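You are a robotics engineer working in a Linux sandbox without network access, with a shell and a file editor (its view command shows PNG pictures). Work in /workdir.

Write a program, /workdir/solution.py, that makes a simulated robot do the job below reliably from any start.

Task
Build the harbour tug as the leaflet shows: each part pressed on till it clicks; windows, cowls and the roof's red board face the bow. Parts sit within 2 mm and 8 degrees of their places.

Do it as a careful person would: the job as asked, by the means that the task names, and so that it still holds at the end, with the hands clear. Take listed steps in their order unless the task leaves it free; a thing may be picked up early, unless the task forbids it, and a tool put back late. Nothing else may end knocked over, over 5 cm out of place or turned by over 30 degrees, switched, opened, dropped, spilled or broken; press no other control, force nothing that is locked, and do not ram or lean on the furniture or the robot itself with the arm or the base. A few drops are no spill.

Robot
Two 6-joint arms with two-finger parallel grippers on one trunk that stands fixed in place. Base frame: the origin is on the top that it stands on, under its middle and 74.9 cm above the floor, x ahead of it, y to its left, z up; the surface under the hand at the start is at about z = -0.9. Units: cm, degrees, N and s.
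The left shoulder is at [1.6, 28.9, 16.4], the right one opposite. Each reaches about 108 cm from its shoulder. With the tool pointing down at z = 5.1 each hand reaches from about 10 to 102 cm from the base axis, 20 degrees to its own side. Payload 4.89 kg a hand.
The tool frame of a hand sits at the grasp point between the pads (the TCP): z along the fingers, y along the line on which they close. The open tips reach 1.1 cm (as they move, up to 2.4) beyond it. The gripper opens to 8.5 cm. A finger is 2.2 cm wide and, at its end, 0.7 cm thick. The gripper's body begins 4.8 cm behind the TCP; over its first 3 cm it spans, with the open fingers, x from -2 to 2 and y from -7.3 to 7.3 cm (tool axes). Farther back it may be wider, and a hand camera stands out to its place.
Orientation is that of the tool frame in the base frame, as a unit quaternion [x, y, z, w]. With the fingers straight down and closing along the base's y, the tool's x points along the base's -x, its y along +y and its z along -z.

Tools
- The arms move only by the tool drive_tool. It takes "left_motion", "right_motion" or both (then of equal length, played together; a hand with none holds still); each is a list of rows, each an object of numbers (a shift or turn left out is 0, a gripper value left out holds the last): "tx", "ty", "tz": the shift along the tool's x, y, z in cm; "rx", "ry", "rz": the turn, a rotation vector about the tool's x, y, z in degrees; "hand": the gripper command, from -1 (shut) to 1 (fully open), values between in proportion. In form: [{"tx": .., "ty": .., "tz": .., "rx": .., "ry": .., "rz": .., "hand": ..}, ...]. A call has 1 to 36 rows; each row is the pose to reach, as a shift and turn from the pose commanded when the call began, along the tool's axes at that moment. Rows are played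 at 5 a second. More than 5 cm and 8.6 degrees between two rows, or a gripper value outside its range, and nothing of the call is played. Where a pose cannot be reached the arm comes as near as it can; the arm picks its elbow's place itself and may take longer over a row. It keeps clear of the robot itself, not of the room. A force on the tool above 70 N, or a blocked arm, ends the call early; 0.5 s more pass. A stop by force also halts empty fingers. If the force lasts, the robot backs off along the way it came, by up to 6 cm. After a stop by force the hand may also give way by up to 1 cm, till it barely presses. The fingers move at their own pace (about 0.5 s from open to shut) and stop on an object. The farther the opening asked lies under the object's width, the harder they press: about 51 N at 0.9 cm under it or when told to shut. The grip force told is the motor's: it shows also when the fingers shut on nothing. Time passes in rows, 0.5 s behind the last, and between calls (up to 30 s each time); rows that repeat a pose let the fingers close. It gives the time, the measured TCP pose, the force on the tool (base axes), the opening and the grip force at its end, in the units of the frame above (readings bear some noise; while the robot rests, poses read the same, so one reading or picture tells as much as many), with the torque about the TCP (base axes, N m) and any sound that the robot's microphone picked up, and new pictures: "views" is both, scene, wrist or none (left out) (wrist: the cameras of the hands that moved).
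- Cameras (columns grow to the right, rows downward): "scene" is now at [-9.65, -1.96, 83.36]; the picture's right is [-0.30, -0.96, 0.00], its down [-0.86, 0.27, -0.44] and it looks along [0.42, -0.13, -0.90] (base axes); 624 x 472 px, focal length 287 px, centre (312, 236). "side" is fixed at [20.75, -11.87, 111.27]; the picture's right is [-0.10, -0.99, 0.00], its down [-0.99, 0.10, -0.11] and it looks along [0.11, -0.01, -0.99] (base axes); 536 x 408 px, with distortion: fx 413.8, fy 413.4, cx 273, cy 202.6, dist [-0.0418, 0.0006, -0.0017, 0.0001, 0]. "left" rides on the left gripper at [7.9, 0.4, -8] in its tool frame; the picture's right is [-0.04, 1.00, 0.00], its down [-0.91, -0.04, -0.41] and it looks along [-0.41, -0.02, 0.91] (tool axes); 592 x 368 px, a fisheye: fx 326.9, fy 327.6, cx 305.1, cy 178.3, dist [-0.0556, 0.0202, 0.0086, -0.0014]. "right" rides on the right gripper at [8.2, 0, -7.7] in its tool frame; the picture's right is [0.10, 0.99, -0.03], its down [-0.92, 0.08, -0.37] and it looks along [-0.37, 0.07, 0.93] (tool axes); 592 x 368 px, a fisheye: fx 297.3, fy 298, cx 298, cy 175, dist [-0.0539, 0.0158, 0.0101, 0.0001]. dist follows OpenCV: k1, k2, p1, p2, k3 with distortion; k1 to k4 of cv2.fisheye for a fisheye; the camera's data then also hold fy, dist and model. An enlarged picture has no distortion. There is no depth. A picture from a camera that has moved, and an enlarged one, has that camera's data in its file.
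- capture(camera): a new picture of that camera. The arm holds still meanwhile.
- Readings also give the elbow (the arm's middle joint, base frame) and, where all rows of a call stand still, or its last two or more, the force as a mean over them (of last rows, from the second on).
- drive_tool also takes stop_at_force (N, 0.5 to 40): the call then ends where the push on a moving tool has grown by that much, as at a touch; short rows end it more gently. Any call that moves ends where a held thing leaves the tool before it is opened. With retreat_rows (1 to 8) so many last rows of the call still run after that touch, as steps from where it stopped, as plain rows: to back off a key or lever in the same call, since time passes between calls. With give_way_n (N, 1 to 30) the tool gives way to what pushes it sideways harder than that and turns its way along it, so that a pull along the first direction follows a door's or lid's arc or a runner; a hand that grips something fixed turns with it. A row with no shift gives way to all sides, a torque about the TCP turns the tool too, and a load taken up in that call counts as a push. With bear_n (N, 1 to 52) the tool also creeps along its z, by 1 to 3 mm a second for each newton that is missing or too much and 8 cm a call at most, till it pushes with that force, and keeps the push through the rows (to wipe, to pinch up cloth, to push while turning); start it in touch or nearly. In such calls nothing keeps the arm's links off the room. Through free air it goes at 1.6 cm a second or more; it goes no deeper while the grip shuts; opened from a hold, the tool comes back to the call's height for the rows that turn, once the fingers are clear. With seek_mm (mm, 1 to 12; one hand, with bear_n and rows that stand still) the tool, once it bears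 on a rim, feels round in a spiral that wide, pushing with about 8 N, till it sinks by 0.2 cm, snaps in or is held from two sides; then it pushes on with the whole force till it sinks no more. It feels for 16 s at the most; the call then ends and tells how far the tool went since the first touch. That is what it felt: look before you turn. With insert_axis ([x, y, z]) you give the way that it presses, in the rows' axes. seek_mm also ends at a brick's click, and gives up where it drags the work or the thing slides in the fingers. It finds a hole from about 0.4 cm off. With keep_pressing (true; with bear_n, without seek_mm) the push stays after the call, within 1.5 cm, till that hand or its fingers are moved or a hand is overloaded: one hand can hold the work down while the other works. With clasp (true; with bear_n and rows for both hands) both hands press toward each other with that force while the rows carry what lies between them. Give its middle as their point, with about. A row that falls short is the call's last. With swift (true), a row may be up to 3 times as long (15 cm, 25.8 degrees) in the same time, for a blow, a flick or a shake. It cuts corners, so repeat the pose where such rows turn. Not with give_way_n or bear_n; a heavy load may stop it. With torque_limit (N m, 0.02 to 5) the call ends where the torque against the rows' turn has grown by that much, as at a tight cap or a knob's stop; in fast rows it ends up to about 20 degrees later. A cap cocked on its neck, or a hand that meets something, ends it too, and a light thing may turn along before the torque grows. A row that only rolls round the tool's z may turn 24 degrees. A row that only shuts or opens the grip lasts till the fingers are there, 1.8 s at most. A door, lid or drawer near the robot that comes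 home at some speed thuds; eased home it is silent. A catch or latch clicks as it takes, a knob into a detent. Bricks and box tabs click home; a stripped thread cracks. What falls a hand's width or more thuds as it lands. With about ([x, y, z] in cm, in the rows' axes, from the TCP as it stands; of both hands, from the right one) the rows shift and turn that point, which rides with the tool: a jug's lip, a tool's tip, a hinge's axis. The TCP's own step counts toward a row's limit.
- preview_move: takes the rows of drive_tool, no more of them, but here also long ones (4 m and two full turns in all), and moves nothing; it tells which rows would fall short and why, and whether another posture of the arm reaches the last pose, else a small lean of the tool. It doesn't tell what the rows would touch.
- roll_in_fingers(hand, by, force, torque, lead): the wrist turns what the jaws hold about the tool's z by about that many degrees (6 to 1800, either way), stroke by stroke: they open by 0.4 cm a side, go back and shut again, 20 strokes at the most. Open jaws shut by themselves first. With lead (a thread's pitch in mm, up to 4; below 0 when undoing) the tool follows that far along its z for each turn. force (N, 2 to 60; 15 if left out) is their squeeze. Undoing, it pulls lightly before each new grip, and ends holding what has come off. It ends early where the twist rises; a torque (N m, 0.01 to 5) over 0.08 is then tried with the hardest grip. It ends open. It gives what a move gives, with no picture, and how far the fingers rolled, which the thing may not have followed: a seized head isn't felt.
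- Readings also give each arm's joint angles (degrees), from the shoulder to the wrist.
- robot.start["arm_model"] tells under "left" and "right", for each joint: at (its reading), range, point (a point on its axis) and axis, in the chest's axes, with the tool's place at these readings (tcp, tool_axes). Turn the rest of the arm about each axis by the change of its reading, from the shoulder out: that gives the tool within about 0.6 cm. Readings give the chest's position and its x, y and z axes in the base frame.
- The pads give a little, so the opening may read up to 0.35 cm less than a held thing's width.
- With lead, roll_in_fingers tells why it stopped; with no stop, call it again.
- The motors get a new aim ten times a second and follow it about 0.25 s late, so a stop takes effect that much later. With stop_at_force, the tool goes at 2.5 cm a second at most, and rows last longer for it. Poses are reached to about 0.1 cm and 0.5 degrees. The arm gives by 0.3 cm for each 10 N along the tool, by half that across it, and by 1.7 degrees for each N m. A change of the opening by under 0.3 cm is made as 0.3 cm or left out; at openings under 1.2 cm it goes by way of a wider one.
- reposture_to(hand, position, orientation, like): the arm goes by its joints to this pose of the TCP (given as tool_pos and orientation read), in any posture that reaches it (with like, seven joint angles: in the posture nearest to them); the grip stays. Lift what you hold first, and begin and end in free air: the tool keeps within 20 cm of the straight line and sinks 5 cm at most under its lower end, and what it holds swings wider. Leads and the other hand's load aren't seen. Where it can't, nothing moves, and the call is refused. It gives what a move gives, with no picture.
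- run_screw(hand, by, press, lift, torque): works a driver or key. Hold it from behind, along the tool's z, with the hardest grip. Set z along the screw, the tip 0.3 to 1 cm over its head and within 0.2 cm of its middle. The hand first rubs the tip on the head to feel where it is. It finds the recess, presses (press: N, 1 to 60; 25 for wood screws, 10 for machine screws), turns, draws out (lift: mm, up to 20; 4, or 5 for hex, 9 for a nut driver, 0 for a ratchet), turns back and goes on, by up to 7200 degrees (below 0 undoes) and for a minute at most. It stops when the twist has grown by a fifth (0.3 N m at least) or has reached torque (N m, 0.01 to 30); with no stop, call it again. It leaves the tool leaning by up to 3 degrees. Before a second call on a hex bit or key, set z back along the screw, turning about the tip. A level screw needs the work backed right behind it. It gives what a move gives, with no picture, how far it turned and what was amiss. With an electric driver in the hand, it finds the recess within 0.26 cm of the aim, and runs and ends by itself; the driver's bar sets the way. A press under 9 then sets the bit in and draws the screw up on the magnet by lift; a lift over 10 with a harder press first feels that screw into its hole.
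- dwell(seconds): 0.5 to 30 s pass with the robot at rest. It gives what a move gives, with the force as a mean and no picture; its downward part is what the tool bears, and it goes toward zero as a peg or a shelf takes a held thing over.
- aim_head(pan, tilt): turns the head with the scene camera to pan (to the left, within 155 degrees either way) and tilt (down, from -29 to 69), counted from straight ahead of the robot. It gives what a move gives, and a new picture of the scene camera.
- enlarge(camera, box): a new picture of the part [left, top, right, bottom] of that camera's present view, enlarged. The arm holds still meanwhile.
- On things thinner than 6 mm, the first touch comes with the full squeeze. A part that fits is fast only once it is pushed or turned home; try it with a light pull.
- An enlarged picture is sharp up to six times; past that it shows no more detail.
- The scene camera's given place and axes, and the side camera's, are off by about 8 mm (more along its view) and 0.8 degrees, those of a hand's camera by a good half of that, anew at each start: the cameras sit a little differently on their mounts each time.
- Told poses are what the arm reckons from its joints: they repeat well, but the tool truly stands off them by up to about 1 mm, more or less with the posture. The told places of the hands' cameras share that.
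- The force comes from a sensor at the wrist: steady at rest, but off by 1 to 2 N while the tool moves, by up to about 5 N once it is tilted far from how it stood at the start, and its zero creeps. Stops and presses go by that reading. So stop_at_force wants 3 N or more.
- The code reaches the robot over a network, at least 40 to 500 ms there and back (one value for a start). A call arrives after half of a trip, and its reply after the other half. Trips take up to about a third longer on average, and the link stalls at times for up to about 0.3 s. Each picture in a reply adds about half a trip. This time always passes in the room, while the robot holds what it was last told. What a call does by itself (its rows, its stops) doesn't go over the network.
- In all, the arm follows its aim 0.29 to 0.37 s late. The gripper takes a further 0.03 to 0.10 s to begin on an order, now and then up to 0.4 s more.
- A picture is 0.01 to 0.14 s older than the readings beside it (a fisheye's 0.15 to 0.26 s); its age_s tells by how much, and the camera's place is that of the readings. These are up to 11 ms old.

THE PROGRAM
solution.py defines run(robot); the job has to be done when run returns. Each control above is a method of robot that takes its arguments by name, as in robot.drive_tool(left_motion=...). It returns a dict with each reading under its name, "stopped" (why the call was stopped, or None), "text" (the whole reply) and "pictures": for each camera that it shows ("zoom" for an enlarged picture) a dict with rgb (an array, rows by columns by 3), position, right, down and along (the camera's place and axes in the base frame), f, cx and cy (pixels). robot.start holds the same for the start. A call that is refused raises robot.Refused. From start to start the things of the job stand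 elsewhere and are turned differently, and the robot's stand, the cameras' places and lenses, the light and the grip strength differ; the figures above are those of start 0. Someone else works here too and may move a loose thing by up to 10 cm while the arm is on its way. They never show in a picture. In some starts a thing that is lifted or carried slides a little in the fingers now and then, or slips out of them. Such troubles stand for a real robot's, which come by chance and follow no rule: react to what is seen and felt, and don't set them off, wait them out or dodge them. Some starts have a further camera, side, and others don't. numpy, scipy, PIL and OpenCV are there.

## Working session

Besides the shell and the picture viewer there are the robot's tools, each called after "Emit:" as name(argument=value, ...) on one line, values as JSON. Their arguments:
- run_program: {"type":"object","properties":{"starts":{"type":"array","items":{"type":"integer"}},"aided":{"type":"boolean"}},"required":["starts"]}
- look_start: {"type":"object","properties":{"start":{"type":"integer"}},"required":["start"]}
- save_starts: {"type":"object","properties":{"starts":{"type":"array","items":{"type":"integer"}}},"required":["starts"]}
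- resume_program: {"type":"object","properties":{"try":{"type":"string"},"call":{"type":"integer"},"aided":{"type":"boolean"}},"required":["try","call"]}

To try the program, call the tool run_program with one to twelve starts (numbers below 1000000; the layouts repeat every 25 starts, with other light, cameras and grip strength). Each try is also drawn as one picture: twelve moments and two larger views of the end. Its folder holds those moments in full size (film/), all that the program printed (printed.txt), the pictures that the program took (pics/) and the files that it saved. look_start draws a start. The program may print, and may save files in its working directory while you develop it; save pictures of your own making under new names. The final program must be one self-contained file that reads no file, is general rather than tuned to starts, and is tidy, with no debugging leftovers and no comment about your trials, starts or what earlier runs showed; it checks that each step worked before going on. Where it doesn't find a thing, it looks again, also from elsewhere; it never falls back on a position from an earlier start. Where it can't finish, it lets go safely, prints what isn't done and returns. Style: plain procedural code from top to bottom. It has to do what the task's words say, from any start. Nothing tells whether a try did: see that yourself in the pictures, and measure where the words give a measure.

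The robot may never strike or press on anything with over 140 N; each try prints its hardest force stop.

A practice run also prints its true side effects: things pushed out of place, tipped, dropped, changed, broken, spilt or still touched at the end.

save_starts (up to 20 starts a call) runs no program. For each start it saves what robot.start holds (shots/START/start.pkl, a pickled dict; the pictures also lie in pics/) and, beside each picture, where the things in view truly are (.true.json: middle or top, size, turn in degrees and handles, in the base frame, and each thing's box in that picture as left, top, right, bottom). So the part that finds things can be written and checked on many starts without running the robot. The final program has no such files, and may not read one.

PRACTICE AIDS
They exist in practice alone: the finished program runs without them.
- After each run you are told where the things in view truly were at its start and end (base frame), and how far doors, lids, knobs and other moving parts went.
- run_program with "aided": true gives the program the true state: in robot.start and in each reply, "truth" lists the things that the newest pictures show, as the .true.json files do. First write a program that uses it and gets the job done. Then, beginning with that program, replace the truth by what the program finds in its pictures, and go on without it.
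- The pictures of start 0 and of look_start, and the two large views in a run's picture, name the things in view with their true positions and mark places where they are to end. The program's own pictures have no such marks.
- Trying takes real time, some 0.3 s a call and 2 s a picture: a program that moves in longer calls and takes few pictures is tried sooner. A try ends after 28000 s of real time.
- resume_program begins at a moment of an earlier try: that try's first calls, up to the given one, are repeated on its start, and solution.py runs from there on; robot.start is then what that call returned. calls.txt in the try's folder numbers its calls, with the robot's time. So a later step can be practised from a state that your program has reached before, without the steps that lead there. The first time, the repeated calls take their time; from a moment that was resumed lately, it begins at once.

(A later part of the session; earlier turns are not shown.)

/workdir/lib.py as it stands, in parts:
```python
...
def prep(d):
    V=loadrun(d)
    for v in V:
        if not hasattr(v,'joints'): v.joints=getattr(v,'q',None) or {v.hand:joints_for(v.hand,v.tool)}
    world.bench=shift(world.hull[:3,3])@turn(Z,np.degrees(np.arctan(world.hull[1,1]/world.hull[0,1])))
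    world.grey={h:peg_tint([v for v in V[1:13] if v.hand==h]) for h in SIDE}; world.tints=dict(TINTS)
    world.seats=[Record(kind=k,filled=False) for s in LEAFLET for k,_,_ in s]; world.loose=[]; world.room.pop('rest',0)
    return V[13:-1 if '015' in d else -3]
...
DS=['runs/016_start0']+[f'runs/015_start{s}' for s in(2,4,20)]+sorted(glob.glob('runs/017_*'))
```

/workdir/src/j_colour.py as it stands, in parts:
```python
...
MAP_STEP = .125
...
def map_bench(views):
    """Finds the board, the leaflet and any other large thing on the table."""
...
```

```bash
cd /workdir && cat src/h_move.py src/i_look.py
```

```text
# ---------------------------------------------------------------- moving

class Trouble(Exception):
    """A step did not go as planned."""


class NoWay(Trouble):
    """The arm cannot get there, and has not moved."""


def tool(hand):
    return pose(Rotation.from_quat(world.reading[hand + '_orientation']).as_matrix(), world.reading[hand + '_tool_pos'])


def joints(hand):
    return np.delete(world.reading[hand + '_joint angles'], 2)


def opening(hand):
    return float(np.clip(world.reading[hand + '_width'], 0, FULL_OPENING))


def force(hand):
    return np.array(world.reading[hand + '_force'])


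def load_boxes(hand, width=None):
    """The hand, on its way to an opening, with what it holds."""
    boxes = hand_boxes(*sorted((opening(hand), opening(hand) if width is None else width)))
    if world.held and world.held.hand == hand:
        boxes = np.concatenate([boxes, world.held.pose @ part_boxes(world.held.kind)])
    return boxes


def drive(hand, path, width=None, **options):
    """Plays tool poses, one a row, and tells whether all of them were played."""
    start, path = tool(hand), np.array(path)
    while len(path):
        steps = inv(start) @ path[:36]
        values = np.c_[steps[:, :3, 3], rotation_vector(steps)]
        values = values[np.maximum.accumulate(norm(values[:, 3:], axis=1)) < 150]
        rows = [dict(zip(('tx', 'ty', 'tz', 'rx', 'ry', 'rz'), row)) for row in values.tolist()]
        if width is not None:
            rows[0]['hand'] = float(np.clip(2 * width / FULL_OPENING - 1, -1, 1))
        world.reading = world.robot.drive_tool(**{hand + '_motion': rows}, **options)
        world.clicks += any(line.startswith('heard') and ('snap' in line or 'click' in line)
                            for line in world.reading['text'].splitlines())
        if world.reading['stopped']:
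            return False
        start, path = path[len(rows) - 1], path[len(rows):]
    return True


def line(A, B, step):
    """Poses along the straight way from A to B."""
    vector, way = rotation_vector(inv(A) @ B), B[:3, 3] - A[:3, 3]
    share = np.linspace(0, 1, int(max(norm(way) / step, norm(vector) / 6)) + 2)[1:]
    return shift(share[:, None] * way) @ A @ turn(unit(vector), share * norm(vector))


def slide(hand, goal, step=1., **options):
    """Moves straight to a pose and lets the arm settle there."""
    return drive(hand, [*line(tool(hand), goal, step), goal], **options)


def is_at(hand, goal, tolerance=.5):
    return norm(tool(hand)[:3, 3] - goal[:3, 3]) < tolerance and norm(rotation_vector(inv(goal) @ tool(hand))) < 3


def leg(hand, a, b):
    """Joint angles along the way from a to b, with the tool about a cm from one to the next."""
    T = tool_at(hand, np.linspace(a, b, 9))
    length = norm(np.diff(T[:, :3, 3], axis=0), axis=1).sum() + np.abs(b - a).max() / 5
    return np.linspace(a, b, int(length / 1.3) + 3)


def find_route(hand, goal, load, fixed):
    """Postures between which the arm can go straight in its joints; the farther from both ends, the more room is kept."""
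    ends = np.array([joints(hand), goal])
    T, end_gaps = tool_at(hand, ends), clearance(hand, ends, load, fixed)

    def is_free(q, room):
        away = cdist(tool_at(hand, q)[:, :3, 3], T[:, :3, 3])
        return clearance(hand, q, load, fixed) >= np.minimum((np.minimum(.6 * end_gaps, end_gaps) - .1 + .12 * away).min(1), room)

    lifted = [joints_for(hand, shift(height * Z) @ T) for height in (4, 9, 15)]
    routes = [[]] + [[a[0], b[1]] for a, b in product(lifted, lifted)]
    for room in (2., 1.):
        between = ends[0] + RANDOM.random((300, 6)) * (ends[1] - ends[0])
        between += RANDOM.normal(size=(300, 6)) * (25, 20, 20, 25, 20, 30) * np.linspace(.2, 1.5, 300)[:, None]
        between = np.clip(between, *JOINT_RANGE.T)
        between = between[(norm(joints_for(hand, tool_at(hand, between)) - between, axis=1) < 1) & is_free(between, room)]
        for k, q in enumerate(between[:45]):
            routes += [[q]] if k % 4 == 3 else [[lifted[k % 4][0], q, lifted[k % 4][1]]]
        for route in routes:
            route = [ends[0]] + [q for q in route if np.isfinite(q[0])] + [ends[1]]
            q = np.vstack([leg(hand, a, b) for a, b in zip(route, route[1:])])
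            wrist = spot(tool_at(hand, q), -HAND * Z)[:, :2] - (BASE_X, SIDE[hand] * BASE_Y)
            if norm(wrist, axis=1).min() > WRIST_ASIDE + 3 and is_free(q[::5], room).all() and is_free(q, room).all():
                return route
        routes = []
    raise NoWay('the arm has no free way')


def travel(hand, goal, width=None, without=None):
    """Takes the arm through free air to a posture, slowing down at corners and near things."""
    load, fixed, path = load_boxes(hand, width), obstacles(without), []
    route = find_route(hand, goal, load, fixed)
    for a, b in zip(route, route[1:]):
        q = leg(hand, a, b)
        T = tool_at(hand, q)
        steps = inv(T[:-1]) @ T[1:]
        rows = np.maximum(norm(steps[:, :3, 3], axis=1) / 4.2, norm(rotation_vector(steps), axis=1) / 7.5)
        from_end = np.minimum(rows.cumsum(), rows[::-1].cumsum()[::-1])
        pace = np.minimum(.3 + .5 * from_end, .3 + .3 * clearance(hand, q[1:], load, fixed)).clip(.3, 1)
        rows = np.r_[0, (rows / pace).cumsum()]
        share = np.interp(np.linspace(0, rows[-1], int(rows[-1]) + 2)[1:], rows, np.linspace(0, 1, len(q)))
        path += list(tool_at(hand, a + share[:, None] * (b - a)))
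    if not (drive(hand, path + path[-1:], width) and is_at(hand, path[-1])):
        raise Trouble('the arm was stopped on its way')


def use(hand):
    """Sends the other arm to its resting place."""
    other = OTHER[hand]
    if np.abs(joints(other) - world.rest[other]).max() > 2:
        travel(other, world.rest[other])


def draw_back():
    """Brings both hands from wherever they are to just ahead of their own shoulders."""
    for hand in SIDE:
        x, y, _ = tool(hand)[:3, 3]
        slide(hand, shift(min(36 - x, 0) * X) @ tool(hand), 3)
    for hand in SIDE:
        slide(hand, shift((35, SIDE[hand] * 30, 30)) @ DOWN, 3)
        world.rest[hand] = joints(hand)


def choose_rests():
    """Moves each arm to a resting place as far to its side as the room allows."""
    for hand, m in SIDE.items():
        use(hand)
        places = np.array(list(product(range(24, 46, 3), range(28, 56, 2), (26, 32)))) * (1, m, 1)
        q = joints_for(hand, shift(places) @ DOWN)
        free = clearance(hand, q, load_boxes(hand), obstacles()) > 2
        if free.any():
            q = q[free]
            inmost = (m * ball_middles(hand, link_frames(hand, q))[..., 1]).min(1)
            goal = q[np.argmax(inmost + .2 * m * places[free, 1] + .1 * places[free, 2])]
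            travel(hand, goal)
            world.rest[hand] = goal


# ---------------------------------------------------------------- looking

GAZE = turn(Y, -15)


def camera_pose(picture):
    axes = Rotation.from_matrix(np.c_[picture['right'], picture['down'], picture['along']]).as_matrix()
    return pose(axes, picture['position'])


def photograph(hand, target, radius):
    """An enlarged picture, by the hand's camera, of a ball round the target."""
    lens = world.robot.start['pictures'][hand]
    local = spot(inv(tool(hand) @ world.mount[hand] @ world.mount_error[hand]), target)
    size = np.array(lens['rgb'].shape[1::-1])
    half = np.clip(lens['f'] * np.arctan(radius / norm(local)), 20, size.min() / 2)
    middle = (lens['cx'], lens['cy']) + lens['f'] * np.radians(angle(local, Z)) * unit(local[:2])
    middle = np.clip(middle, half, size - half)
    picture = world.robot.enlarge(camera=hand, box=np.r_[middle - half, middle + half].round().tolist())['pictures']['zoom']
    told = camera_pose(picture)
    return Record(rgb=picture['rgb'], f=picture['f'], centre=np.array([picture['cx'], picture['cy']]) - .5, told=told,
                  pose=told @ world.mount_error[hand], blurs={}, hand=hand, tool=told @ inv(world.mount[hand]), opening=opening(hand),
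                  joints={h: joints(h) for h in SIDE})


def is_in_sight(hand, q, eye, target, radius, fixed):
    """Whether neither the room nor the arms stand between a camera and its target."""
    ray = target + np.linspace(radius / 2, norm(eye - target) - 8, 30)[:, None] * unit(eye - target)
    balls = [ball_middles(h, link_frames(h, angles)) for h, angles in ((hand, q), (OTHER[hand], world.rest[OTHER[hand]]))]
    fixed = fixed[point_gaps(target, fixed) > radius / 2 - 3]
    return point_gaps(ray, fixed).min() > .4 and all((cdist(ray, b) > BALLS[:, 4] + 1).all() for b in balls)


def look(hand, target, radius, distance=22., tilt=0., unlike=(), twist=0., without=None):
    """Takes the hand's camera to where it sees the target, and takes a picture.

    It keeps near the given distance and tilt from straight above. It looks from another side than the
    views in unlike did and, as far as twist asks, is turned differently from them.
    """
    use(hand)
    grid = np.array(list(product(range(0, 360, 30), (1, 13, 25, 37, 49), range(0, 360, 30), (.8, 1, 1.25, 1.6))), float)
    bearing, lean, roll, stretch = grid.T
    eyes = shift(target) @ turn(Z, bearing) @ turn(Y, lean) @ turn(Z, roll) @ shift(distance * stretch[:, None] * Z) @ DOWN
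    q = joints_for(hand, eyes @ inv(shift(world.mount[hand][:3, 3]) @ GAZE))
    cost = np.abs(lean - tilt) / 20 + 4 * np.abs(stretch - 1) + np.abs(q - joints(hand)).max(1) / 120 + np.abs(q[:, 4] - 90) / 100
    for view in unlike:
        cost += 3 * np.maximum(1 - angle(eyes[:, :3, 3] - target, view.pose[:3, 3] - target) / 45, 0)
        cost += twist * np.maximum(1 - angle(eyes[:, :3, 1], view.tool[:3, 1]) / 70, 0)
    order = np.argsort(cost)[:np.isfinite(cost).sum()]
    fixed, failures = obstacles(without), 0
    width = None if world.held else FULL_OPENING
    for first in range(0, len(order), 80):
        batch = order[first:first + 80]
        for k in batch[clearance(hand, q[batch], load_boxes(hand, width), fixed) > 2]:
            if failures < 4 and is_in_sight(hand, q[k], eyes[k, :3, 3], target, radius, fixed):
                try:
                    travel(hand, q[k], width)
                    return photograph(hand, target, radius)
                except NoWay:
                    failures += 1
    return None


def nearer_hand(point):
    return 'left' if point[1] > 0 else 'right'


def ground_map(view, low, high, height, density):
    """The picture as laid on a level plane, with x along the columns, and which of it the picture covers."""
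    x, y = np.meshgrid(*(np.arange(a, b, 1 / density) for a, b in zip(low, high)))
    at = pixels(view, np.stack([x, y, 0 * x + height], -1))
    smooth = cv2.GaussianBlur(view.rgb, (0, 0), max(.35 * view.f / (view.pose[2, 3] - height) / density, .3))
    return sample(smooth, at).astype(np.float32), ((at > 0) & (at < np.array(view.rgb.shape[1::-1]) - 1)).all(-1)


# ---------------------------------------------------------------- the hull, and the cameras' true places

def set_scale(scale):
    world.scale = scale
    world.hull_model = build_model(hull_solids() + HULL_PEGS, scale, .3)
    world.body_model = build_model(hull_solids(), scale, 5)
    world.peg_model = build_model(HULL_PEGS, scale)
    world.hull_boxes = hull_boxes()


def spot_hull(view, height):
    """The hull's rough pose, from where the bright line of its rail shows best."""
    low, density, half = np.array([0, -50]), 3, 63
    image, seen = ground_map(view, low, (65, 50), height + RAIL_HEIGHT, density)
    ridges = cv2.morphologyEx(np.log(image.min(2) + 10), cv2.MORPH_TOPHAT, np.ones((5, 5))) * seen
    ridges = np.pad(cv2.GaussianBlur(np.minimum(ridges, .7), (0, 0), .8), half)
    outline = np.c_[np.vstack([RAIL, RAIL[::-1] * (1, -1)]), np.zeros(2 * len(RAIL))]
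    best = (-np.inf, None)
    for yaw, size in product(np.arange(0, 360, 3.), (.92, .96, 1, 1.04)):
        drawing = np.zeros((2 * half + 1, 2 * half + 1), np.float32)
        corners = carry(turn(Z, yaw), outline)[:, :2] * size * density + half
        cv2.polylines(drawing, [(corners * 16).astype(np.int32)], True, 1, shift=4)
        match = cv2.matchTemplate(ridges, (drawing - cv2.GaussianBlur(drawing, (0, 0), 2.5)) / drawing.sum(), cv2.TM_CCORR)
        _, merit, _, place = cv2.minMaxLoc(match)
        if merit > best[0]:
            eye, seen_at = view.pose[:3, 3], np.r_[low + np.divide(place, density), height]
            best = merit, shift(eye + (seen_at - eye) * world.scale / size) @ turn(Z, yaw)
    return best[1]


def find_hull(hand):
    views = []
    for tilt, y in ((13, 0), (25, 8), (25, -8), (37, 0)):
        view = look(hand, np.array([32., y, 4]), 28, 42, tilt, views)
        if view:
            views.append(view)
            T, support = fit_edges(world.hull_model, spot_hull(view, world.hull[2, 3]), [view],
                                   (.5, .5, 1, .003, .003, .03), (1.2, .7, .4))
            if support > .55:
                world.hull = T
                return
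    raise Trouble('the hull is not to be seen')


def fit_pegs(view, doubt):
    """The hull's pose as one picture shows it, and the support for it."""
    body = [(world.body_model, world.hull)]
    fits = [fit_edges(world.peg_model, world.hull, [view], (.1, .1, .1, .003, .003, .005), (.25, .12), body)]
    for reaches in ((2 * doubt, doubt, .4), (doubt, .3)):
        T, _ = fit_edges(world.hull_model, world.hull, [view], (doubt, doubt, doubt, .005, .005, .01), reaches)
        fits.append(fit_edges(world.peg_model, T, [view], (.1, .1, .2, .005, .005, .005), (.25, .12), [(world.body_model, T)]))
    return max(fits, key=lambda fit: fit[1])


def match_pegs(view, doubt):
    """Points on the pegs' edges, each with the line in the picture on which it is seen."""
    view.pose = view.told @ world.mount_error[view.hand]
    T, support = fit_pegs(view, doubt)
    if support < .5:
        return None
    edges = trace(world.peg_model, T, view, .12, [(world.body_model, T)])
    place, merit = nearest_edges(edges.strength, np.zeros(len(edges.at)), 2)
    return Record(view=view, points=world.peg_model.edge[edges.index] / world.scale, across=edges.across,
                  at=edges.at + edges.across * (place * edges.pitch)[:, None], weight=np.sqrt(150 * merit / merit.sum()))


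def adjust(matches, touches, guess):
    """Solves for the hull's pose, the kit's scale and the errors of both cameras' mounts.

    Each arm, and each of its postures, is allowed a small shift of its own.
    """
    hands, origin = list(SIDE), np.zeros(3)
    slack = np.r_[3, 3, 3, .001, .001, .05, .04, np.tile([.5, .5, 1, .01, .01, .01, .04, .04, .04], 2),
                  np.full(3 * len(matches), .025)]

    def unpack(x):
        x = x * slack
        arms = dict(zip(hands, x[7:25].reshape(2, 9)))
        return nudge(x[:6], guess[:3, 3]) @ guess, .98 + x[6], arms, x[25:].reshape(-1, 3)

    def misfit(x):
        hull, scale, arms, postures = unpack(x)
        errors = [x]
        for match, posture in zip(matches, postures):
            arm = arms[match.view.hand]
            camera = shift(arm[6:] + posture) @ match.view.told @ nudge(arm[:6], origin)
            off = ((to_pixels(match.view, carry(inv(camera) @ hull, match.points * scale)) - match.at) * match.across).sum(1)
            errors.append(off * match.weight)
        errors.append([(height + arms[hand][8] - hull[2, 3] - PEG * scale) / .025 for hand, height in touches.items()])
        return np.concatenate(errors)

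    world.hull, scale, arms, _ = unpack(least_squares(misfit, np.zeros(len(slack)), method='lm').x)
    world.mount_error = {hand: nudge(arms[hand][:6], origin) for hand in hands}
    set_scale(scale)


def touch_deck(hand):
    """The height of the largest peg's top, as the shut fingers feel it."""
    top = spot(world.hull, np.array([2, 0, PEG]) * world.scale)
    above = shift(top + (tip_reach(0) + 2) * Z) @ DOWN
    travel(hand, joints_for(hand, above), 0)
    if slide(hand, shift(-4 * Z) @ above, .12, stop_at_force=4):
        raise Trouble('the deck is not where it seemed to be')
    drive(hand, [tool(hand)] * 5, bear_n=3)
    height = tool(hand)[2, 3] - tip_reach(0)
    slide(hand, shift(2 * Z) @ above)
    return height


def calibrate():
    """Measures the hull from several sides with each hand's camera, and by touch."""
    guess = shift(world.hull[:3, 3]) @ swing(world.hull[:3, 2], Z) @ pose(world.hull[:3, :3], np.zeros(3))
    matches, touches = [], {}
    for hand in SIDE:
        views, found = [], 0
        for x, distance, tilt in 2 * [(-7, 28, 13), (8, 24, 13), (-11, 21, 37), (9, 21, 37), (-6, 18, 25), (-10, 24, 37)]:
            view = look(hand, spot(world.hull, x * X), .32 * distance, distance, tilt, views[-4:], twist=3)
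            match = view and match_pegs(view, .9 if found < 3 else .4)
            views += [view] if view else []
            if match:
                matches.append(match)
                found += 1
                if found == 4:
                    touches[hand] = touch_deck(hand)
                adjust(matches, touches, guess)
            if found == 6:
                break
        if found < 4:
            raise Trouble('the pegs on the deck are not to be seen')
        world.grey[hand] = peg_tint(views)
    adjust([match for match in (match_pegs(old.view, .3) for old in matches) if match], touches, guess)
```

```bash
cd /workdir && cat src/j_colour.py src/k_find.py; cat lib.py t10.py dev0.py ex4.py
```

```text
# ---------------------------------------------------------------- colours, and the bench

# Colours as tints: logarithms of red to green, of blue to green, and of green, taken against the grey of the pegs.
# The last two figures are how much hue and brightness scatter.
TINTS = {
    'table': (-.13, -.08, -.4, .035, .22), 'wood': (.15, -.27, -.15, .03, .22), 'deck': (.15, -.4, -.3, .03, .3),
    'water': (-.15, .06, -.3, .04, .3), 'peg': (0, 0, 0, .03, .3), 'hole': (0, 0, -1.3, .1, .6),
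    'black': (0, 0, -1.3, .04, .35), 'slate': (-.04, .05, -.45, .035, .3), 'white': (.02, -.06, .15, .035, .3),
    'red': (.9, 0, -1, .04, .35), 'green': (-.3, -.25, -.6, .04, .35), 'lime': (-.7, -.55, -.2, .04, .3),
    'rope': (.12, -.3, -.2, .04, .35), 'brown': (.35, -.3, -.9, .04, .35), 'orange': (.6, -.6, -.3, .04, .3),
    'teak': (.4, -.35, -.7, .04, .35), 'glass': (-.1, .1, -1.2, .06, .4), 'yellow': (.27, -.9, -.05, .04, .3),
    'brass': (.2, -.7, -.3, .04, .35), 'amber': (.55, -.8, -.4, .04, .3)}
COLOURS = list(TINTS)
HIDDEN = len(COLOURS)
MAP_STEP = .125
MAP_POINTS = np.stack(np.meshgrid(np.arange(-30, 42, MAP_STEP), np.arange(-60, 62, MAP_STEP), [0.]), -1)[:, :, 0]


def tint(rgb):
    r, g, b = np.moveaxis(np.log(np.float32(rgb) + 5), -1, 0)
    return np.stack([r - g, b - g, g], -1)


def likeness(tints, colour):
    """How well tints match a colour, from 0 to 1. Strong colours scatter more, most of all in their strength."""
    hue, strength = unit(colour[:2]) if any(colour[:2]) else np.array([1., 0]), norm(colour[:2])
    axes = np.array([(*hue, 0), (-hue[1], hue[0], 0), Z]).T / (colour[3] + .17 * strength, colour[3] + .07 * strength, colour[4])
    distance = np.square((tints - np.float32(colour[:3])) @ np.float32(axes)).sum(-1)
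    return 1 / (1 + np.square(distance / 8))


def typical_tint(tints, colour):
    """A surface's colour as these samples show it; known so, it scatters less."""
    alike = tints[likeness(tints, colour) > .3]
    if len(alike) < 200:
        return colour
    r, b, g = np.median(alike, axis=0)
    return r, b, g - .1, .016, colour[4]


def peg_tint(views):
    tops = carry(world.hull, world.peg_model.skin[world.peg_model.normal[:, 2] > .99])
    samples = []
    for view in views:
        at = pixels(view, tops)
        samples.append(sample(view.rgb, at[None])[0][((at > 0) & (at < len(view.rgb))).all(1)])
    return np.median(tint(np.vstack(samples)), axis=0)


def paint(image, view, points, value):
    """Fills the outline of a convex solid in a picture."""
    local = carry(inv(view.pose), points)
    if (local[:, 2] > 3).any():
        at = to_pixels(view, local[local[:, 2] > 3])
        cv2.fillConvexPoly(image, cv2.convexHull(at.clip(-3e4, 3e4).round().astype(np.int32)), value)


def robot_mask(view):
    mask = np.zeros(view.rgb.shape[:2], np.uint8)
    for corners in carry(np.concatenate([view.tool @ finger_boxes(view.opening, view.opening), ROBOT_BOXES]), CORNERS):
        paint(mask, view, corners, 1)
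    for hand, q in view.joints.items():
        for middle, radius in zip(ball_middles(hand, link_frames(hand, q)), BALLS[:, 4]):
            if spot(inv(view.pose), middle)[2] > radius + 4:
                paint(mask, view, middle + radius * DIRECTIONS, 1)
    return mask


def survey_map(views, height):
    """The tints in the views, laid on a level plane: a stack of maps with the bench's x along the columns."""
    maps = []
    for view in views:
        at = pixels(view, carry(world.bench, MAP_POINTS + height * Z))
        seen = ((at > 0) & (at < len(view.rgb) - 1)).all(-1) & (sample(robot_mask(view), at) == 0)
        tints = tint(sample(cv2.GaussianBlur(view.rgb, (0, 0), 1.5), at)) - world.grey[view.hand]
        maps.append(np.where(seen[..., None], tints, np.nan))
    return np.array(maps)


def best_rectangle(evidence, low, high):
    """The frame and the corners of the slightly turned rectangle that holds the most evidence; low to high is surely inside."""
    best = (-np.inf,)
    core = ((np.array([low, high]) - MAP_POINTS[0, 0, :2]) / MAP_STEP).astype(int)
    for yaw in np.arange(-8, 8, .2):
        turned_map = sample(np.nan_to_num(evidence), (carry(turn(Z, yaw), MAP_POINTS) - MAP_POINTS[0, 0]) / MAP_STEP)
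        sums = turned_map[core[0, 1]:core[1, 1]].sum(0).cumsum(), turned_map[:, core[0, 0]:core[1, 0]].sum(1).cumsum()
        ends = 1 + np.array([(s[:a].argmin(), b + s[b:].argmax()) for s, a, b in zip(sums, *core)]).T
        total = turned_map[ends[0, 1]:ends[1, 1], ends[0, 0]:ends[1, 0]].sum()
        if total > best[0]:
            best = total, world.bench @ turn(Z, yaw), *(MAP_POINTS[0, 0, :2] + (ends - .5) * MAP_STEP)
    return best[1:]


def map_bench(views):
    """Finds the board, the leaflet and any other large thing on the table."""
    top = -DECK_HEIGHT * world.scale
    table, shown = top - BOARD_HEIGHT, {}
    for name, height in (('wood', top), ('table', table)):
        maps = survey_map(views, height)
        world.tints[name] = typical_tint(maps[:, ::4, ::4].reshape(-1, 3), TINTS[name])
        shown[name] = likeness(maps, (*world.tints[name][:3], .025, .3))
    wood, bare = np.fmin.reduce(shown['wood']), np.fmax.reduce(np.concatenate(list(shown.values())))
    frame, low, high = best_rectangle(wood - .5, (-4, -34), (16, 34))
    world.board = frame @ box((*low, table), (*high, top))
    frame, low, high = best_rectangle((.5 - bare) * (np.abs(MAP_POINTS[..., 0] - 24.5) < 5), (26.5, -10), (29, 10))
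    leaflet = frame @ leaflet_boxes(np.array([low[0], high[1], table]), np.array([*low, table]))
    known = point_gaps(carry(world.bench, MAP_POINTS + table * Z), np.array([world.board, frame @ box((*low, -9), (60, high[1], 0))]))
    disc = cv2.getStructuringElement(cv2.MORPH_ELLIPSE, (int(7 / MAP_STEP),) * 2)
    large = cv2.morphologyEx(np.uint8((bare < .5) & (known.min(-1) > 0)), cv2.MORPH_OPEN, disc)
    clutter = []
    for row in range(0, len(large), 16):
        columns = np.flatnonzero(np.diff(np.r_[0, large[row:row + 16].mean(0) > .3, 0])).reshape(-1, 2)
        clutter += [box(MAP_POINTS[row, a] + table * Z, MAP_POINTS[row, b - 1] + (0, 16 * MAP_STEP, table + 4)) for a, b in columns]
    world.room.update(board=world.board[None], leaflet=leaflet, clutter=world.bench @ np.reshape(clutter, (-1, 4, 4)))


def read_colours(view):
    """Adds to a view, for each colour, how much each pixel speaks for a loose part of that colour."""
    scene = [('wood', carry(world.board, CORNERS))]
    scene += [(colour, carry(world.hull, points)) for colour, points in world.hull_model.solids]
    scene += [(colour, carry(world.hull @ seat.pose, points)) for seat in world.seats if seat.filled
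              for colour, points in world.kit[seat.kind].solids if colour != 'hole']
    expected = np.zeros(view.rgb.shape[:2], np.uint8)
    for corners in carry(np.concatenate([world.room['leaflet'], world.room['clutter'] @ box((-1, -1, -1), (1, 1, -.5))]), CORNERS):
        paint(expected, view, corners, HIDDEN)
    for colour, points in scene:
        paint(expected, view, points, COLOURS.index(colour))
    expected[robot_mask(view) > 0] = HIDDEN
    expected = expected[::2, ::2]
    view.tints = tint(cv2.GaussianBlur(view.rgb, (0, 0), 1)[::2, ::2]) - world.grey[view.hand]
    view.density = view.f / view.pose[2, 3] / 2
    spread = np.ones((2 * int(.25 * view.density) + 1,) * 2, np.uint8)
    view.strange = np.float32(expected != HIDDEN)
    for number in np.unique(expected[expected != HIDDEN]):
        colour, there = world.tints[COLOURS[number]], expected == number
        if COLOURS[number] in ('table', 'wood'):
            colour = typical_tint(view.tints[there], colour)
        view.strange = np.minimum(view.strange, 1 - likeness(view.tints, colour) * cv2.dilate(np.uint8(there), spread))
    alike = np.array([likeness(view.tints, world.tints[name]) for name in COLOURS])
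    view.votes = np.pad(alike * view.strange - (1 - alike) * np.where(expected == HIDDEN, .2, .6), ((0, 0), (1, 1), (1, 1)))


# ---------------------------------------------------------------- finding the parts

def resting_poses(model, is_round):
    """The ways in which a shape can lie on a level floor, with its middle over the origin."""
    hull, centre, poses = ConvexHull(model.corners), model.skin.mean(0), []
    faces = np.unique(hull.equations.round(3), axis=0)
    for face in faces[np.argsort(-(faces[:, :3] @ centre + faces[:, 3]))]:
        T = swing(face[:3], -Z)
        corners = carry(T, model.corners - centre)
        foot = ConvexHull(corners[corners[:, 2] < corners[:, 2].min() + .025, :2], qhull_options='QJ')
        known = any(abs(angle(T[2, :3], Z) - angle(U[2, :3], Z)) < 16 if is_round else angle(T[2, :3], U[2, :3]) < 16 for U in poses)
        if foot.equations[:, 2].max() < .1 * corners[:, 2].min() and not known:
            poses.append(shift(-spot(T, model.middle) * (1, 1, 0) - carry(T, model.corners)[:, 2].min() * Z) @ T)
    return np.array(poses)


def build_kit():
    """Models of the parts at the kit's scale, each with what shows of it from every direction."""
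    world.kit = {}
    for kind, (solids, marks, symmetry) in KIT.items():
        model = world.kit[kind] = build_model(solids + marks, world.scale)
        model.colour = np.array([COLOURS.index(colour) for colour, _ in model.solids])[model.skin_solid]
        model.rests = resting_poses(model, symmetry == 0)
        weights = np.maximum(DIRECTIONS @ model.normal[:800].T, 0)
        for weight, direction in zip(weights, DIRECTIONS):
            k = np.flatnonzero(weight)
            weight[k] *= cast(model, 200 * direction, model.skin[k] + .01 * model.normal[k]).min(1) > 1
        shares = weights.cumsum(1) / weights.sum(1, keepdims=True)
        model.shown = np.array([np.searchsorted(share, (np.arange(300) * .618034 + .001) % 1) for share in shares])
        model.shown_area = weights.mean(1) * model.area


def colour_votes(model, T, view, count):
    """For each pose, the mean vote of the pixels that the model would cover, and the area that it would show."""
    local = inv(view.pose) @ T
    side = (np.einsum('nij,ni->nj', local[:, :3, :3], -spot(local, model.middle)) @ DIRECTIONS.T).argmax(1)
    k = model.shown[side, :count]
    at = (to_pixels(view, carry(local, model.skin[k])) / 2 + 1.5).astype(int).clip(0, view.votes.shape[1] - 1)
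    return view.votes[model.colour[k], at[..., 1], at[..., 0]].mean(1), model.shown_area[side]


def colour_merit(model, T, views, count=300):
    """For each pose, the area of the pictures that the model would explain."""
    return np.mean([np.multiply(*colour_votes(model, T, view, count)) for view in views], axis=0)


def floor_height(points):
    """The height of what a thing would lie on at each of the points."""
    heights = np.full(len(points), world.board[2, 3] - BOARD_HEIGHT / 2)
    built = [seat.pose @ part_boxes(seat.kind) for seat in world.seats if seat.filled]
    boxes = np.concatenate([world.board[None], world.hull @ np.concatenate([world.hull_boxes, *built])])
    tops = boxes[:, 2, 3] + np.abs(boxes[:, 2, :3]).sum(1)
    for into, top in zip(inv(boxes), tops):
        over = np.abs(carry(into, points * (1, 1, 0) + (top - .05) * Z)).max(1) < 1
        heights[over] = np.maximum(heights[over], top)
    return heights


def on_level(view, at, heights):
    """The points at given heights that show at given pixels."""
    rays = np.c_[(at - view.centre) / view.f, np.ones(len(at))] @ view.pose[:3, :3].T
    return view.pose[:3, 3] + rays * ((heights - view.pose[2, 3]) / rays[:, 2])[..., None]


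def first_guesses(kind, views, target, radius):
    """Poses, far enough apart, in which a part of this kind would explain something in the last view."""
    model, view = world.kit[kind], views[-1]
    size = np.ptp(model.corners, axis=0).min()
    step = max(round(.2 * size * view.density), 1)
    votes = cv2.blur(view.votes[np.unique(model.colour), 1:-1, 1:-1].max(0), (step + 1, step + 1))
    at = 2. * step * np.argwhere(votes[::step, ::step] > .3)[:, ::-1]
    floors = floor_height(on_level(view, at, world.hull[2, 3] + 1))
    floors = np.where(floors > world.hull[2, 3] - 1, floors, floor_height(on_level(view, at, world.hull[2, 3] - 3)))
    near = norm((on_level(view, at, floors + 1) - target)[:, :2], axis=1) < radius
    at, floors = at[near], floors[near]
    if len(at) == 0:
        return []
    yaws = turn(Z, np.arange(0, 360, 10 if model.radius > 3.5 else 20))
    poses = []
    for rest in model.rests:
        height = spot(rest, model.middle)[2]
        T = (shift(on_level(view, at, floors + height) - height * Z)[:, None] @ yaws @ rest).reshape(-1, 4, 4)
        poses.append(T[colour_votes(model, T, view, 20)[0] > .15])
    T = np.concatenate(poses)
    merit, guesses = colour_merit(model, T, views, 80), []
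    while len(guesses) < 6 and merit.max(initial=0) > .15 * model.shown_area.mean():
        guesses.append(T[merit.argmax()])
        merit[norm(spot(T, model.middle) - spot(guesses[-1], model.middle), axis=1) < size] = 0
    return guesses


def fit_colours(model, T, views, slack):
    for scale in (1, .7, .5, .3):
        steps = RANDOM.normal(size=(120, 6)) * slack * scale
        steps[0] = 0
        merit = colour_merit(model, nudge(steps, spot(T, model.middle)) @ T, views, 160)
        T = nudge(steps[np.argsort(-merit)[:8]].mean(0), spot(T, model.middle)) @ T
    return T


def judge(kind, T, support, views):
    """A sighting of a part: how well colours and edges bear it out, and how much of the pictures it explains."""
    votes, areas = np.array([colour_votes(world.kit[kind], T[None], view, 300) for view in views])[..., 0].T
    return Record(kind=kind, pose=T, middle=spot(T, world.kit[kind].middle), support=support, votes=votes.mean(),
                  belief=max(votes.mean(), 0) * support, merit=(votes * areas).mean() * support ** 2)


def fit_part(kind, T, views):
    """Fits a part from a rough pose, and from the like poses that come of turning it over or round."""
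    model = world.kit[kind]
    slack = np.array((.15, .15, .2, .1, .1, .1) if len(views) > 1 else (.15, .15, .02, .05, .05, .1))
    T = fit_colours(model, T, views, slack)
    others = (turn(Z, np.arange(0, 360, 6))[:, None] @ model.rests).reshape(-1, 4, 4)
    others = np.concatenate([T @ turn(Z, [0, 90, 180, 270]), others])
    others = shift(spot(T, model.middle) - spot(others, model.middle)) @ others
    merit, sightings = colour_merit(model, others, views), []
    least = .6 * merit.max()
    while len(sightings) < (6 if len(views) > 1 else 2) and merit.max() > max(least, 0):
        U = others[merit.argmax()]
        turned_by = angle(others[:, :3, 0], U[:3, 0])
        turned_by = {0: 0 * turned_by, 1: turned_by, 2: np.minimum(turned_by, 180 - turned_by)}[KIT[kind][2]]
        merit[np.maximum(angle(others[:, :3, 2], U[:3, 2]), turned_by) < 30] = 0
        U, support = fit_edges(model, fit_colours(model, U, views, slack), views, slack, (.35, .18))
        sightings.append(judge(kind, U, support, views))
    return sorted(sightings, key=lambda sighting: -sighting.merit)


def claim(part, views):
    """Takes the pixels that a part covers out of the votes."""
    for view in views:
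        mask = np.zeros(view.rgb.shape[:2], np.uint8)
        for _, points in world.kit[part.kind].solids:
            paint(mask, view, carry(part.pose, points), 1)
        mask = np.pad(cv2.dilate(mask[::2, ::2], np.ones((3, 3))), 1) > 0
        view.votes[:, mask] = np.minimum(view.votes[:, mask] / 3, 0)


def recognise(views, target, radius):
    """The loose parts that the views show near a target. The sighting that explains most goes first."""
    for view in views:
        read_colours(view)
    kinds = sorted({seat.kind for seat in world.seats if not seat.filled})
    guesses = [Record(kind=kind, pose=T, support=None) for kind in kinds for T in first_guesses(kind, views, target, radius)]
    found = []
    while guesses:
        sightings = [judge(guess.kind, guess.pose, guess.support or 1.1, views) for guess in guesses]
        k = np.argmax([sighting.merit for sighting in sightings])
        guess, best = guesses.pop(k), sightings[k]
        if guess.support is None and best.votes > .15:
            fits = fit_part(guess.kind, guess.pose, views)
            guesses += [Record(kind=fit.kind, pose=fit.pose, support=fit.support + 1e-6, rivals=fits[1:]) for fit in fits[:1]]
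        elif guess.support and best.votes > .25 and best.support > .45:
            best.rivals = guess.rivals
            found.append(best)
            claim(best, views)
    return found


import sys,pickle,glob,json,time
import util as U
def loadsrc(upto='z'):
    for f in sorted(glob.glob('src/[a-%s]_*.py'%upto)): exec(compile(open(f).read(),f,'exec'),globals())
loadsrc()
np.set_printoptions(suppress=True,linewidth=200,precision=3)
def mkview(p): return Record(rgb=p['rgb'],f=p['f'],centre=np.array([p['cx'],p['cy']])-.5,pose=U.campose(p),blurs={})
def draw(m,T,v,sz=250,pad=1.15):
    t=trace(m,T,v,.1,most=3000); c=pixels(v,spot(T,m.middle)); r=m.radius*v.f/norm(v.pose[:3,3]-T[:3,3])*pad
    k=sz/(2*r); im=cv2.warpAffine(v.rgb,np.array([[k,0,sz/2-c[0]*k],[0,k,sz/2-c[1]*k]]),(sz,sz),flags=cv2.INTER_CUBIC)
    if t:
        for a in ((t.at-c)*k+sz/2).round().astype(int):
            if 0<=a.min() and a.max()<sz: im[a[1],a[0]]=(0,255,255)
    return im
def loadrun(d):
    D=pickle.load(open(d+'/log.pkl','rb')); V=[]
    for p in D['log']:
        v=Record(**p); v.blurs={}
        if v.rgb.ndim<3: v.rgb=cv2.imdecode(v.rgb,1)
        v.pose=v.told@D['mount_error'][v.hand]; V.append(v)
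    world.__dict__.update({k:x for k,x in D.items() if k!='log'}); set_scale(D['scale'])
    return V
def prep(d):
    V=loadrun(d)
    for v in V:
        if not hasattr(v,'joints'): v.joints=getattr(v,'q',None) or {v.hand:joints_for(v.hand,v.tool)}
    world.bench=shift(world.hull[:3,3])@turn(Z,np.degrees(np.arctan(world.hull[1,1]/world.hull[0,1])))
    world.grey={h:peg_tint([v for v in V[1:13] if v.hand==h]) for h in SIDE}; world.tints=dict(TINTS)
    world.seats=[Record(kind=k,filled=False) for s in LEAFLET for k,_,_ in s]; world.loose=[]; world.room.pop('rest',0)
    return V[13:-1 if '015' in d else -3]
NAMES={'towing winch':'winch','engine hatch':'hatch','anchor windlass':'windlass','wheelhouse roof':'roof','signal mast':'mast','roof beacon':'beacon','smokestack crown':'crown','cowl ventilator':'cowl'}
def truth(s):
    out={}
    for f in glob.glob(f'shots/{s%25}/pics/*.true.json'):
        for t in json.load(open(f))['things']: out[tuple(t['centre'])]=dict(t,kind=NAMES.get(t['name'],t['name']))
    return list(out.values())
DS=['runs/016_start0']+[f'runs/015_start{s}' for s in(2,4,20)]+sorted(glob.glob('runs/017_*'))
from lib import *
d=DS[int(sys.argv[1])]; V=prep(d); t=time.time(); map_bench(V); print('map',time.time()-t,world.board[:3,3],norm(world.board[:3,:3],axis=0),len(world.room['clutter'])); t=time.time(); build_kit(); print('kit',time.time()-t)
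print({k:angle(m.rests[:,:3,2],Z).round().tolist() for k,m in world.kit.items()})
ims=[]
for v in V:
    t=time.time(); F=recognise([v],v.target,25); print(round(time.time()-t,1),[(f.kind,round(float(f.votes),2),round(float(f.support),2)) for f in F])
    im=v.rgb.copy()
    for f in F:
        tr=trace(world.kit[f.kind],f.pose,v,.1)
        for a in tr.at.round().astype(int): cv2.circle(im,tuple(map(int,a)),1,(0,255,255),-1)
    ims+=[im,np.uint8(v.strange*255)]
U.save('a',U.tile(ims,8,170))
import pickle,time,sys
np.set_printoptions(suppress=True,precision=2,linewidth=250)
OUT=[]; LOG=[]
def P(*a):
    if not OUT: OUT.append(open('out.txt','w'))
    print(*a,file=OUT[0],flush=True)
def stack():
    f=sys._getframe(2); n=[]
    while f:
        if f.f_code.co_name not in ('run','<module>','drive','wrapped','_run_code','_run_module_code','run_path','_run_module_as_main'): n.append(f.f_code.co_name)
        f=f.f_back
    return '<'.join(n[:3])
class Spy:
    def __init__(s,r): s.r=r; s.start=r.start; s.Refused=r.Refused; s.n=0
    def __getattr__(s,name):
        def call(**k):
            r=getattr(s.r,name)(**k); s.n+=1
            if name=='drive_tool':
                h='left' if 'left_motion' in k else 'right'
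                extra=[l.replace("the force on the tool changed by as much as was asked; the commanded pose now lies on the row's line, as far along as the tool got",'FORCE') for l in r['text'].split('\n') if not l.startswith(('left_','right_','chest','head','time_s','left joints','right joints','stops so far'))]
                P(' #%d'%s.n,r['time_s'],stack(),h[0],len(k[h+'_motion']),r[h+'_tool_pos'],'F',r[h+'_force'],'w',r[h+'_width'],*extra)
            return r
        return call
_ph=photograph
def photograph(hand,target,radius):
    v=_ph(hand,target,radius); v.n=len(LOG); d=dict(vars(v)); d.update(blurs={},target=target,tag=stack(),rgb=cv2.imencode('.webp',v.rgb,[cv2.IMWRITE_WEBP_QUALITY,101])[1],q={h:joints(h) for h in SIDE}); LOG.append(d)
    P('photo',v.n,d['tag'],hand,target,v.pose[:3,3],joints(hand).round(),'cpu',round(time.process_time())); return v
def dump():
    pickle.dump(dict(log=LOG,**{k:v for k,v in vars(world).items() if k not in('robot','reading','kit') and not k.endswith('_model')}),open('log.pkl','wb'))
def run(robot):
    global adjust,fit_pegs
    robot=Spy(robot); _ad,_fe=adjust,fit_pegs
    def adjust(m,t,g):
        _ad(m,t,g); h=m[-1].view.hand; P('  adj',world.hull[:3,3],round(world.scale,4),world.mount_error[h][:3,3],rotation_vector(world.mount_error[h]),t)
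    def fit_pegs(*a):
        T,s=_fe(*a); P('  fit',round(s,2),T[:3,3]-world.hull[:3,3]); return T,s
    world.__dict__.update(robot=robot,reading=robot.start,clicks=0,held=None,loose=[],seats=[],rest={},hull=shift((32,0,4))@turn(Z,-90),tag='hull')
    world.mount={h:inv(tool(h))@camera_pose(robot.start['pictures'][h]) for h in SIDE}
    world.mount_error={h:np.eye(4) for h in SIDE}
    set_scale(.98)
    try:
        world.room={'bench':shift((30,0,4))@bench_boxes(12),'leaflet':leaflet_boxes(np.array([49,40,0.]),np.array([49,-42,0.])),'rest':box((0,-70,-2),(70,70,9))[None]}
        draw_back(); find_hull('left')
        bench=shift(world.hull[:3,3])@turn(Z,np.degrees(np.arctan(world.hull[1,1]/world.hull[0,1])))
        world.room.update(bench=bench@bench_boxes(0),leaflet=bench@leaflet_boxes(np.array([20,28,-5.]),np.array([20,-29,-5.])),rest=bench@box((-30,42,-5),(40,80,4))[None])
        choose_rests(); P('rests',world.rest,tool('left')[:3,3],tool('right')[:3,3])
        world.tag='cal'; calibrate()
        world.tag='survey'
        for k,y in enumerate((-45,-22.5,0,22.5,45)):
            for x in (-21,2,25)[::1-2*(k%2)]:
                t=spot(bench,(x,y,-4.5)); 
                if not look(nearer_hand(t),t,14,44): P('no view',t)
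        world.tag='leaflet'
        t=spot(bench,(30,0,8)); use('left'); q=joints_for('left',np.array([shift(spot(bench,(x,y,z)))@turn(Y,-a)@DOWN for x,z,a in((-3,26,42),(0,30,35),(3,32,30)) for y in (0,8,-8,14)])); travel('left',q[np.argmax(clearance('left',q,load_boxes('left'),obstacles()))]); photograph('left',t,23); [photograph('left',spot(bench,(30,y,8)),13) for y in (11,-11)]
    finally:
        dump()
```

```bash
cd /workdir && free -m; cat /sys/fs/cgroup/memory.max 2>/dev/null; ps aux --sort=-rss | head -5; cat util.py; python - <<'E'
import re
s=open('src/j_colour.py').read()
s=s.replace("MAP_STEP = .125","MAP_STEP = .2")
s=s.replace("np.where(seen[..., None], tints, np.nan))","np.where(seen[..., None], tints, np.nan).astype(np.float32))")
s=s.replace("range(0, len(large), 16)","range(0, len(large), 10)").replace("large[row:row + 16]","large[row:row + 10]").replace("16 * MAP_STEP","10 * MAP_STEP")
open('src/j_colour.py','w').write(s)
E
cat > t11.py <<'E'
from lib import *
import resource
def M(s): print(s,resource.getrusage(0).ru_maxrss//1000,flush=True)
resource.setrlimit(resource.RLIMIT_AS,(2500e6.__int__(),)*2)
M('start');V=prep(DS[7]); M('prep'); print(V[0].rgb.shape); map_bench(V); M('map')
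E
OMP_NUM_THREADS=1 python t11.py
```

```text
               total        used        free      shared  buff/cache   available
Mem:            3984         237        3847          13          47        3747
Swap:              0           0           0
USER       PID %CPU %MEM    VSZ   RSS TTY      STAT START   TIME COMMAND
root         1  0.3  0.3  65076 13212 ?        S<Ll 16:41   0:24 /process_api --firecracker-init --addr 0.0.0.0:2024 --max-ws-buffer-size 32768 --block-local-connections --log-vsock-port 5002 --control-vsock-port 5001 --listen-vsock-port 2024 --tcp-readiness-only --auth-required
agent     3423  0.0  0.1   7112  4236 ?        R    18:27   0:00 ps aux --sort=-rss
agent      448  0.0  0.0   6124  3652 ?        Ss   16:41   0:00 bash /dev/fd/3
from base import *
import glob
def load(n): return pickle.load(open(sorted(glob.glob(f'runs/{n:03d}_*/log.pkl'))[0],'rb'))
def save(n,im): cv2.imwrite('pics/'+n+'.png',cv2.cvtColor(np.clip(im,0,255).astype(np.uint8),cv2.COLOR_RGB2BGR) if im.ndim==3 else np.clip(im,0,255).astype(np.uint8))
def stitch(ps,f):
    xs=[];ys=[]
    for p in ps:
        h,w=p['rgb'].shape[:2]
        xs+=[(-p['cx'])/p['f'],(w-p['cx'])/p['f']]; ys+=[(-p['cy'])/p['f'],(h-p['cy'])/p['f']]
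    W,H=int((max(xs)-min(xs))*f),int((max(ys)-min(ys))*f)
    out=np.zeros((H,W,3),np.uint8)
    for p in ps:
        k=f/p['f']; A=np.array([[k,0,-p['cx']*k-min(xs)*f],[0,k,-p['cy']*k-min(ys)*f]])
        cv2.warpAffine(p['rgb'],A,(W,H),out,cv2.INTER_CUBIC,cv2.BORDER_TRANSPARENT)
    return out
def tile(ims,nc,sz=None):
    if sz: ims=[cv2.resize(i,(sz,int(sz*i.shape[0]/i.shape[1])),interpolation=cv2.INTER_AREA) for i in ims]
    h=max(i.shape[0] for i in ims);w=max(i.shape[1] for i in ims)
    nr=(len(ims)+nc-1)//nc; o=np.zeros((nr*h,nc*w,3),np.uint8)
    for k,i in enumerate(ims): o[k//nc*h:k//nc*h+i.shape[0],k%nc*w:k%nc*w+i.shape[1]]=i if i.ndim==3 else i[...,None]
    return o
def loads(n,s): return pickle.load(open(f'runs/{n:03d}_start{s}/log.pkl','rb'))
def proj2(p,X):
    if p.get('model')=='radial':
        X=X-p['position']; x,y,z=X@p['right'],X@p['down'],X@p['along']; x=x/z;y=y/z
        r2=x*x+y*y;k=p['dist'];d=1+k[0]*r2+k[1]*r2*r2
        return np.c_[p['cx']+p['f']*x*d,p['cy']+p['fy']*y*d]
    return project(p,X)
def plane_img(p,o,ax,ay,w,h,res):
    gx,gy=np.meshgrid(np.arange(int(w*res))/res,np.arange(int(h*res))/res)
    X=np.array(o)+gx.reshape(-1,1)*np.array(ax)+gy.reshape(-1,1)*np.array(ay)
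    uv=proj2(p,X); uv[(X-p['position'])@p['along']<0]=-1
    uv=uv.reshape(*gx.shape,2).astype(np.float32)
    return cv2.remap(p['rgb'],uv[...,0],uv[...,1],cv2.INTER_LINEAR)
def ray(p,u,v):
    d=p['right']*(u-p['cx'])/p['f']+p['down']*(v-p['cy'])/p['f']+p['along']; return d/np.linalg.norm(d)
def hit(p,u,v,ax,val):
    d=ray(p,u,v); return (p['position']+d*(val-p['position'][ax])/d[ax]).round(2)
def grid(im,o,res,step,sx=1,sy=1,lab=1):
    im=im.copy(); ov=im.copy(); h,w=im.shape[:2]
    for k in range(-400,400):
        u=int(round((k*step-o[0])*res*sx)); v=int(round((k*step-o[1])*res*sy))
        if 0<=u<w:
            cv2.line(ov,(u,0),(u,h),(0,255,255),1)
            if k%lab==0: cv2.putText(im,'%g'%round(k*step,2),(u+1,10),0,.35,(255,255,0),1);cv2.putText(ov,'%g'%round(k*step,2),(u+1,10),0,.35,(255,255,0),1)
        if 0<=v<h:
            cv2.line(ov,(0,v),(w,v),(0,255,255),1)
            if k%lab==0: cv2.putText(im,'%g'%round(k*step,2),(1,v-1),0,.35,(255,255,0),1);cv2.putText(ov,'%g'%round(k*step,2),(1,v-1),0,.35,(255,255,0),1)
    return cv2.addWeighted(im,.7,ov,.3,0)
start 104
prep 161
(592, 592, 3)
map 277
```

```bash
cd /workdir && cat >> lib.py <<'E'
import resource
resource.setrlimit(resource.RLIMIT_AS,(2500000000,)*2)
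E
export OMP_NUM_THREADS=1; python -u t10.py 7 2>&1 | tail -30
```

```text
map 1.5394089221954346 [35.142 -3.514 -0.341] [14.4  42.9   0.45] 0
kit 1.1764042377471924
{'bollard': [86.0, 0.0, 180.0, 153.0], 'life raft': [90.0, 90.0, 0.0, 84.0, 84.0], 'windlass': [104.0, 104.0, 0.0, 180.0, 90.0, 90.0], 'hatch': [0.0, 155.0, 155.0, 180.0, 90.0, 90.0, 90.0, 90.0], 'winch': [0.0, 101.0, 101.0, 180.0, 90.0, 90.0], 'lifeboat': [76.0, 76.0, 171.0, 171.0, 0.0], 'deckhouse': [0.0, 180.0, 90.0, 90.0], 'cowl': [90.0, 91.0, 0.0], 'red light': [89.0, 0.0, 180.0], 'green light': [89.0, 0.0, 180.0], 'wheelhouse': [0.0, 180.0, 90.0, 90.0, 90.0, 90.0], 'smokestack': [90.0, 0.0, 180.0], 'roof': [0.0, 180.0, 90.0, 90.0, 90.0, 90.0], 'crown': [0.0, 180.0, 90.0], 'beacon': [90.0, 0.0, 180.0], 'mast': [93.0, 93.0, 78.0, 78.0, 0.0]}
4.3 [('beacon', 0.3, 0.65)]
2.2 [('roof', 0.68, 0.7), ('wheelhouse', 0.53, 0.87), ('life raft', 0.64, 0.73), ('beacon', 0.57, 0.66)]
2.8 [('roof', 0.68, 0.71)]
Traceback (most recent call last):
  File "/workdir/t10.py", line 6, in <module>
    t=time.time(); F=recognise([v],v.target,25); print(round(time.time()-t,1),[(f.kind,round(float(f.votes),2),round(float(f.support),2)) for f in F])
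                     ~~~~~~~~~^^^^^^^^^^^^^^^^^
  File "src/k_find.py", line 143, in recognise
    guesses = [Record(kind=kind, pose=T, support=None) for kind in kinds for T in first_guesses(kind, views, target, radius)]
                                                                                  ~~~~~~~~~~~~~^^^^^^^^^^^^^^^^^^^^^^^^^^^^^
  File "src/k_find.py", line 85, in first_guesses
    merit, guesses = colour_merit(model, T, views, 80), []
                     ~~~~~~~~~~~~^^^^^^^^^^^^^^^^^^^^^
  File "src/k_find.py", line 44, in colour_merit
    return np.mean([np.multiply(*colour_votes(model, T, view, count)) for view in views], axis=0)
                                 ~~~~~~~~~~~~^^^^^^^^^^^^^^^^^^^^^^^
  File "src/k_find.py", line 38, in colour_votes
    at = (to_pixels(view, carry(local, model.skin[k])) / 2 + 1.5).astype(int).clip(0, view.votes.shape[1] - 1)
                          ~~~~~^^^^^^^^^^^^^^^^^^^^^^
  File "src/a_geom.py", line 56, in carry
    return points @ T[..., :3, :3].swapaxes(-1, -2) + T[..., None, :3, 3]
           ~~~~~~~~~~~~~~~~~~~~~~~~~~~~~~~~~~~~~~~~~^~~~~~~~~~~~~~~~~~~~~
numpy._core._exceptions._ArrayMemoryError: Unable to allocate 537. MiB for an array with shape (293065, 80, 3) and data type float64
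```

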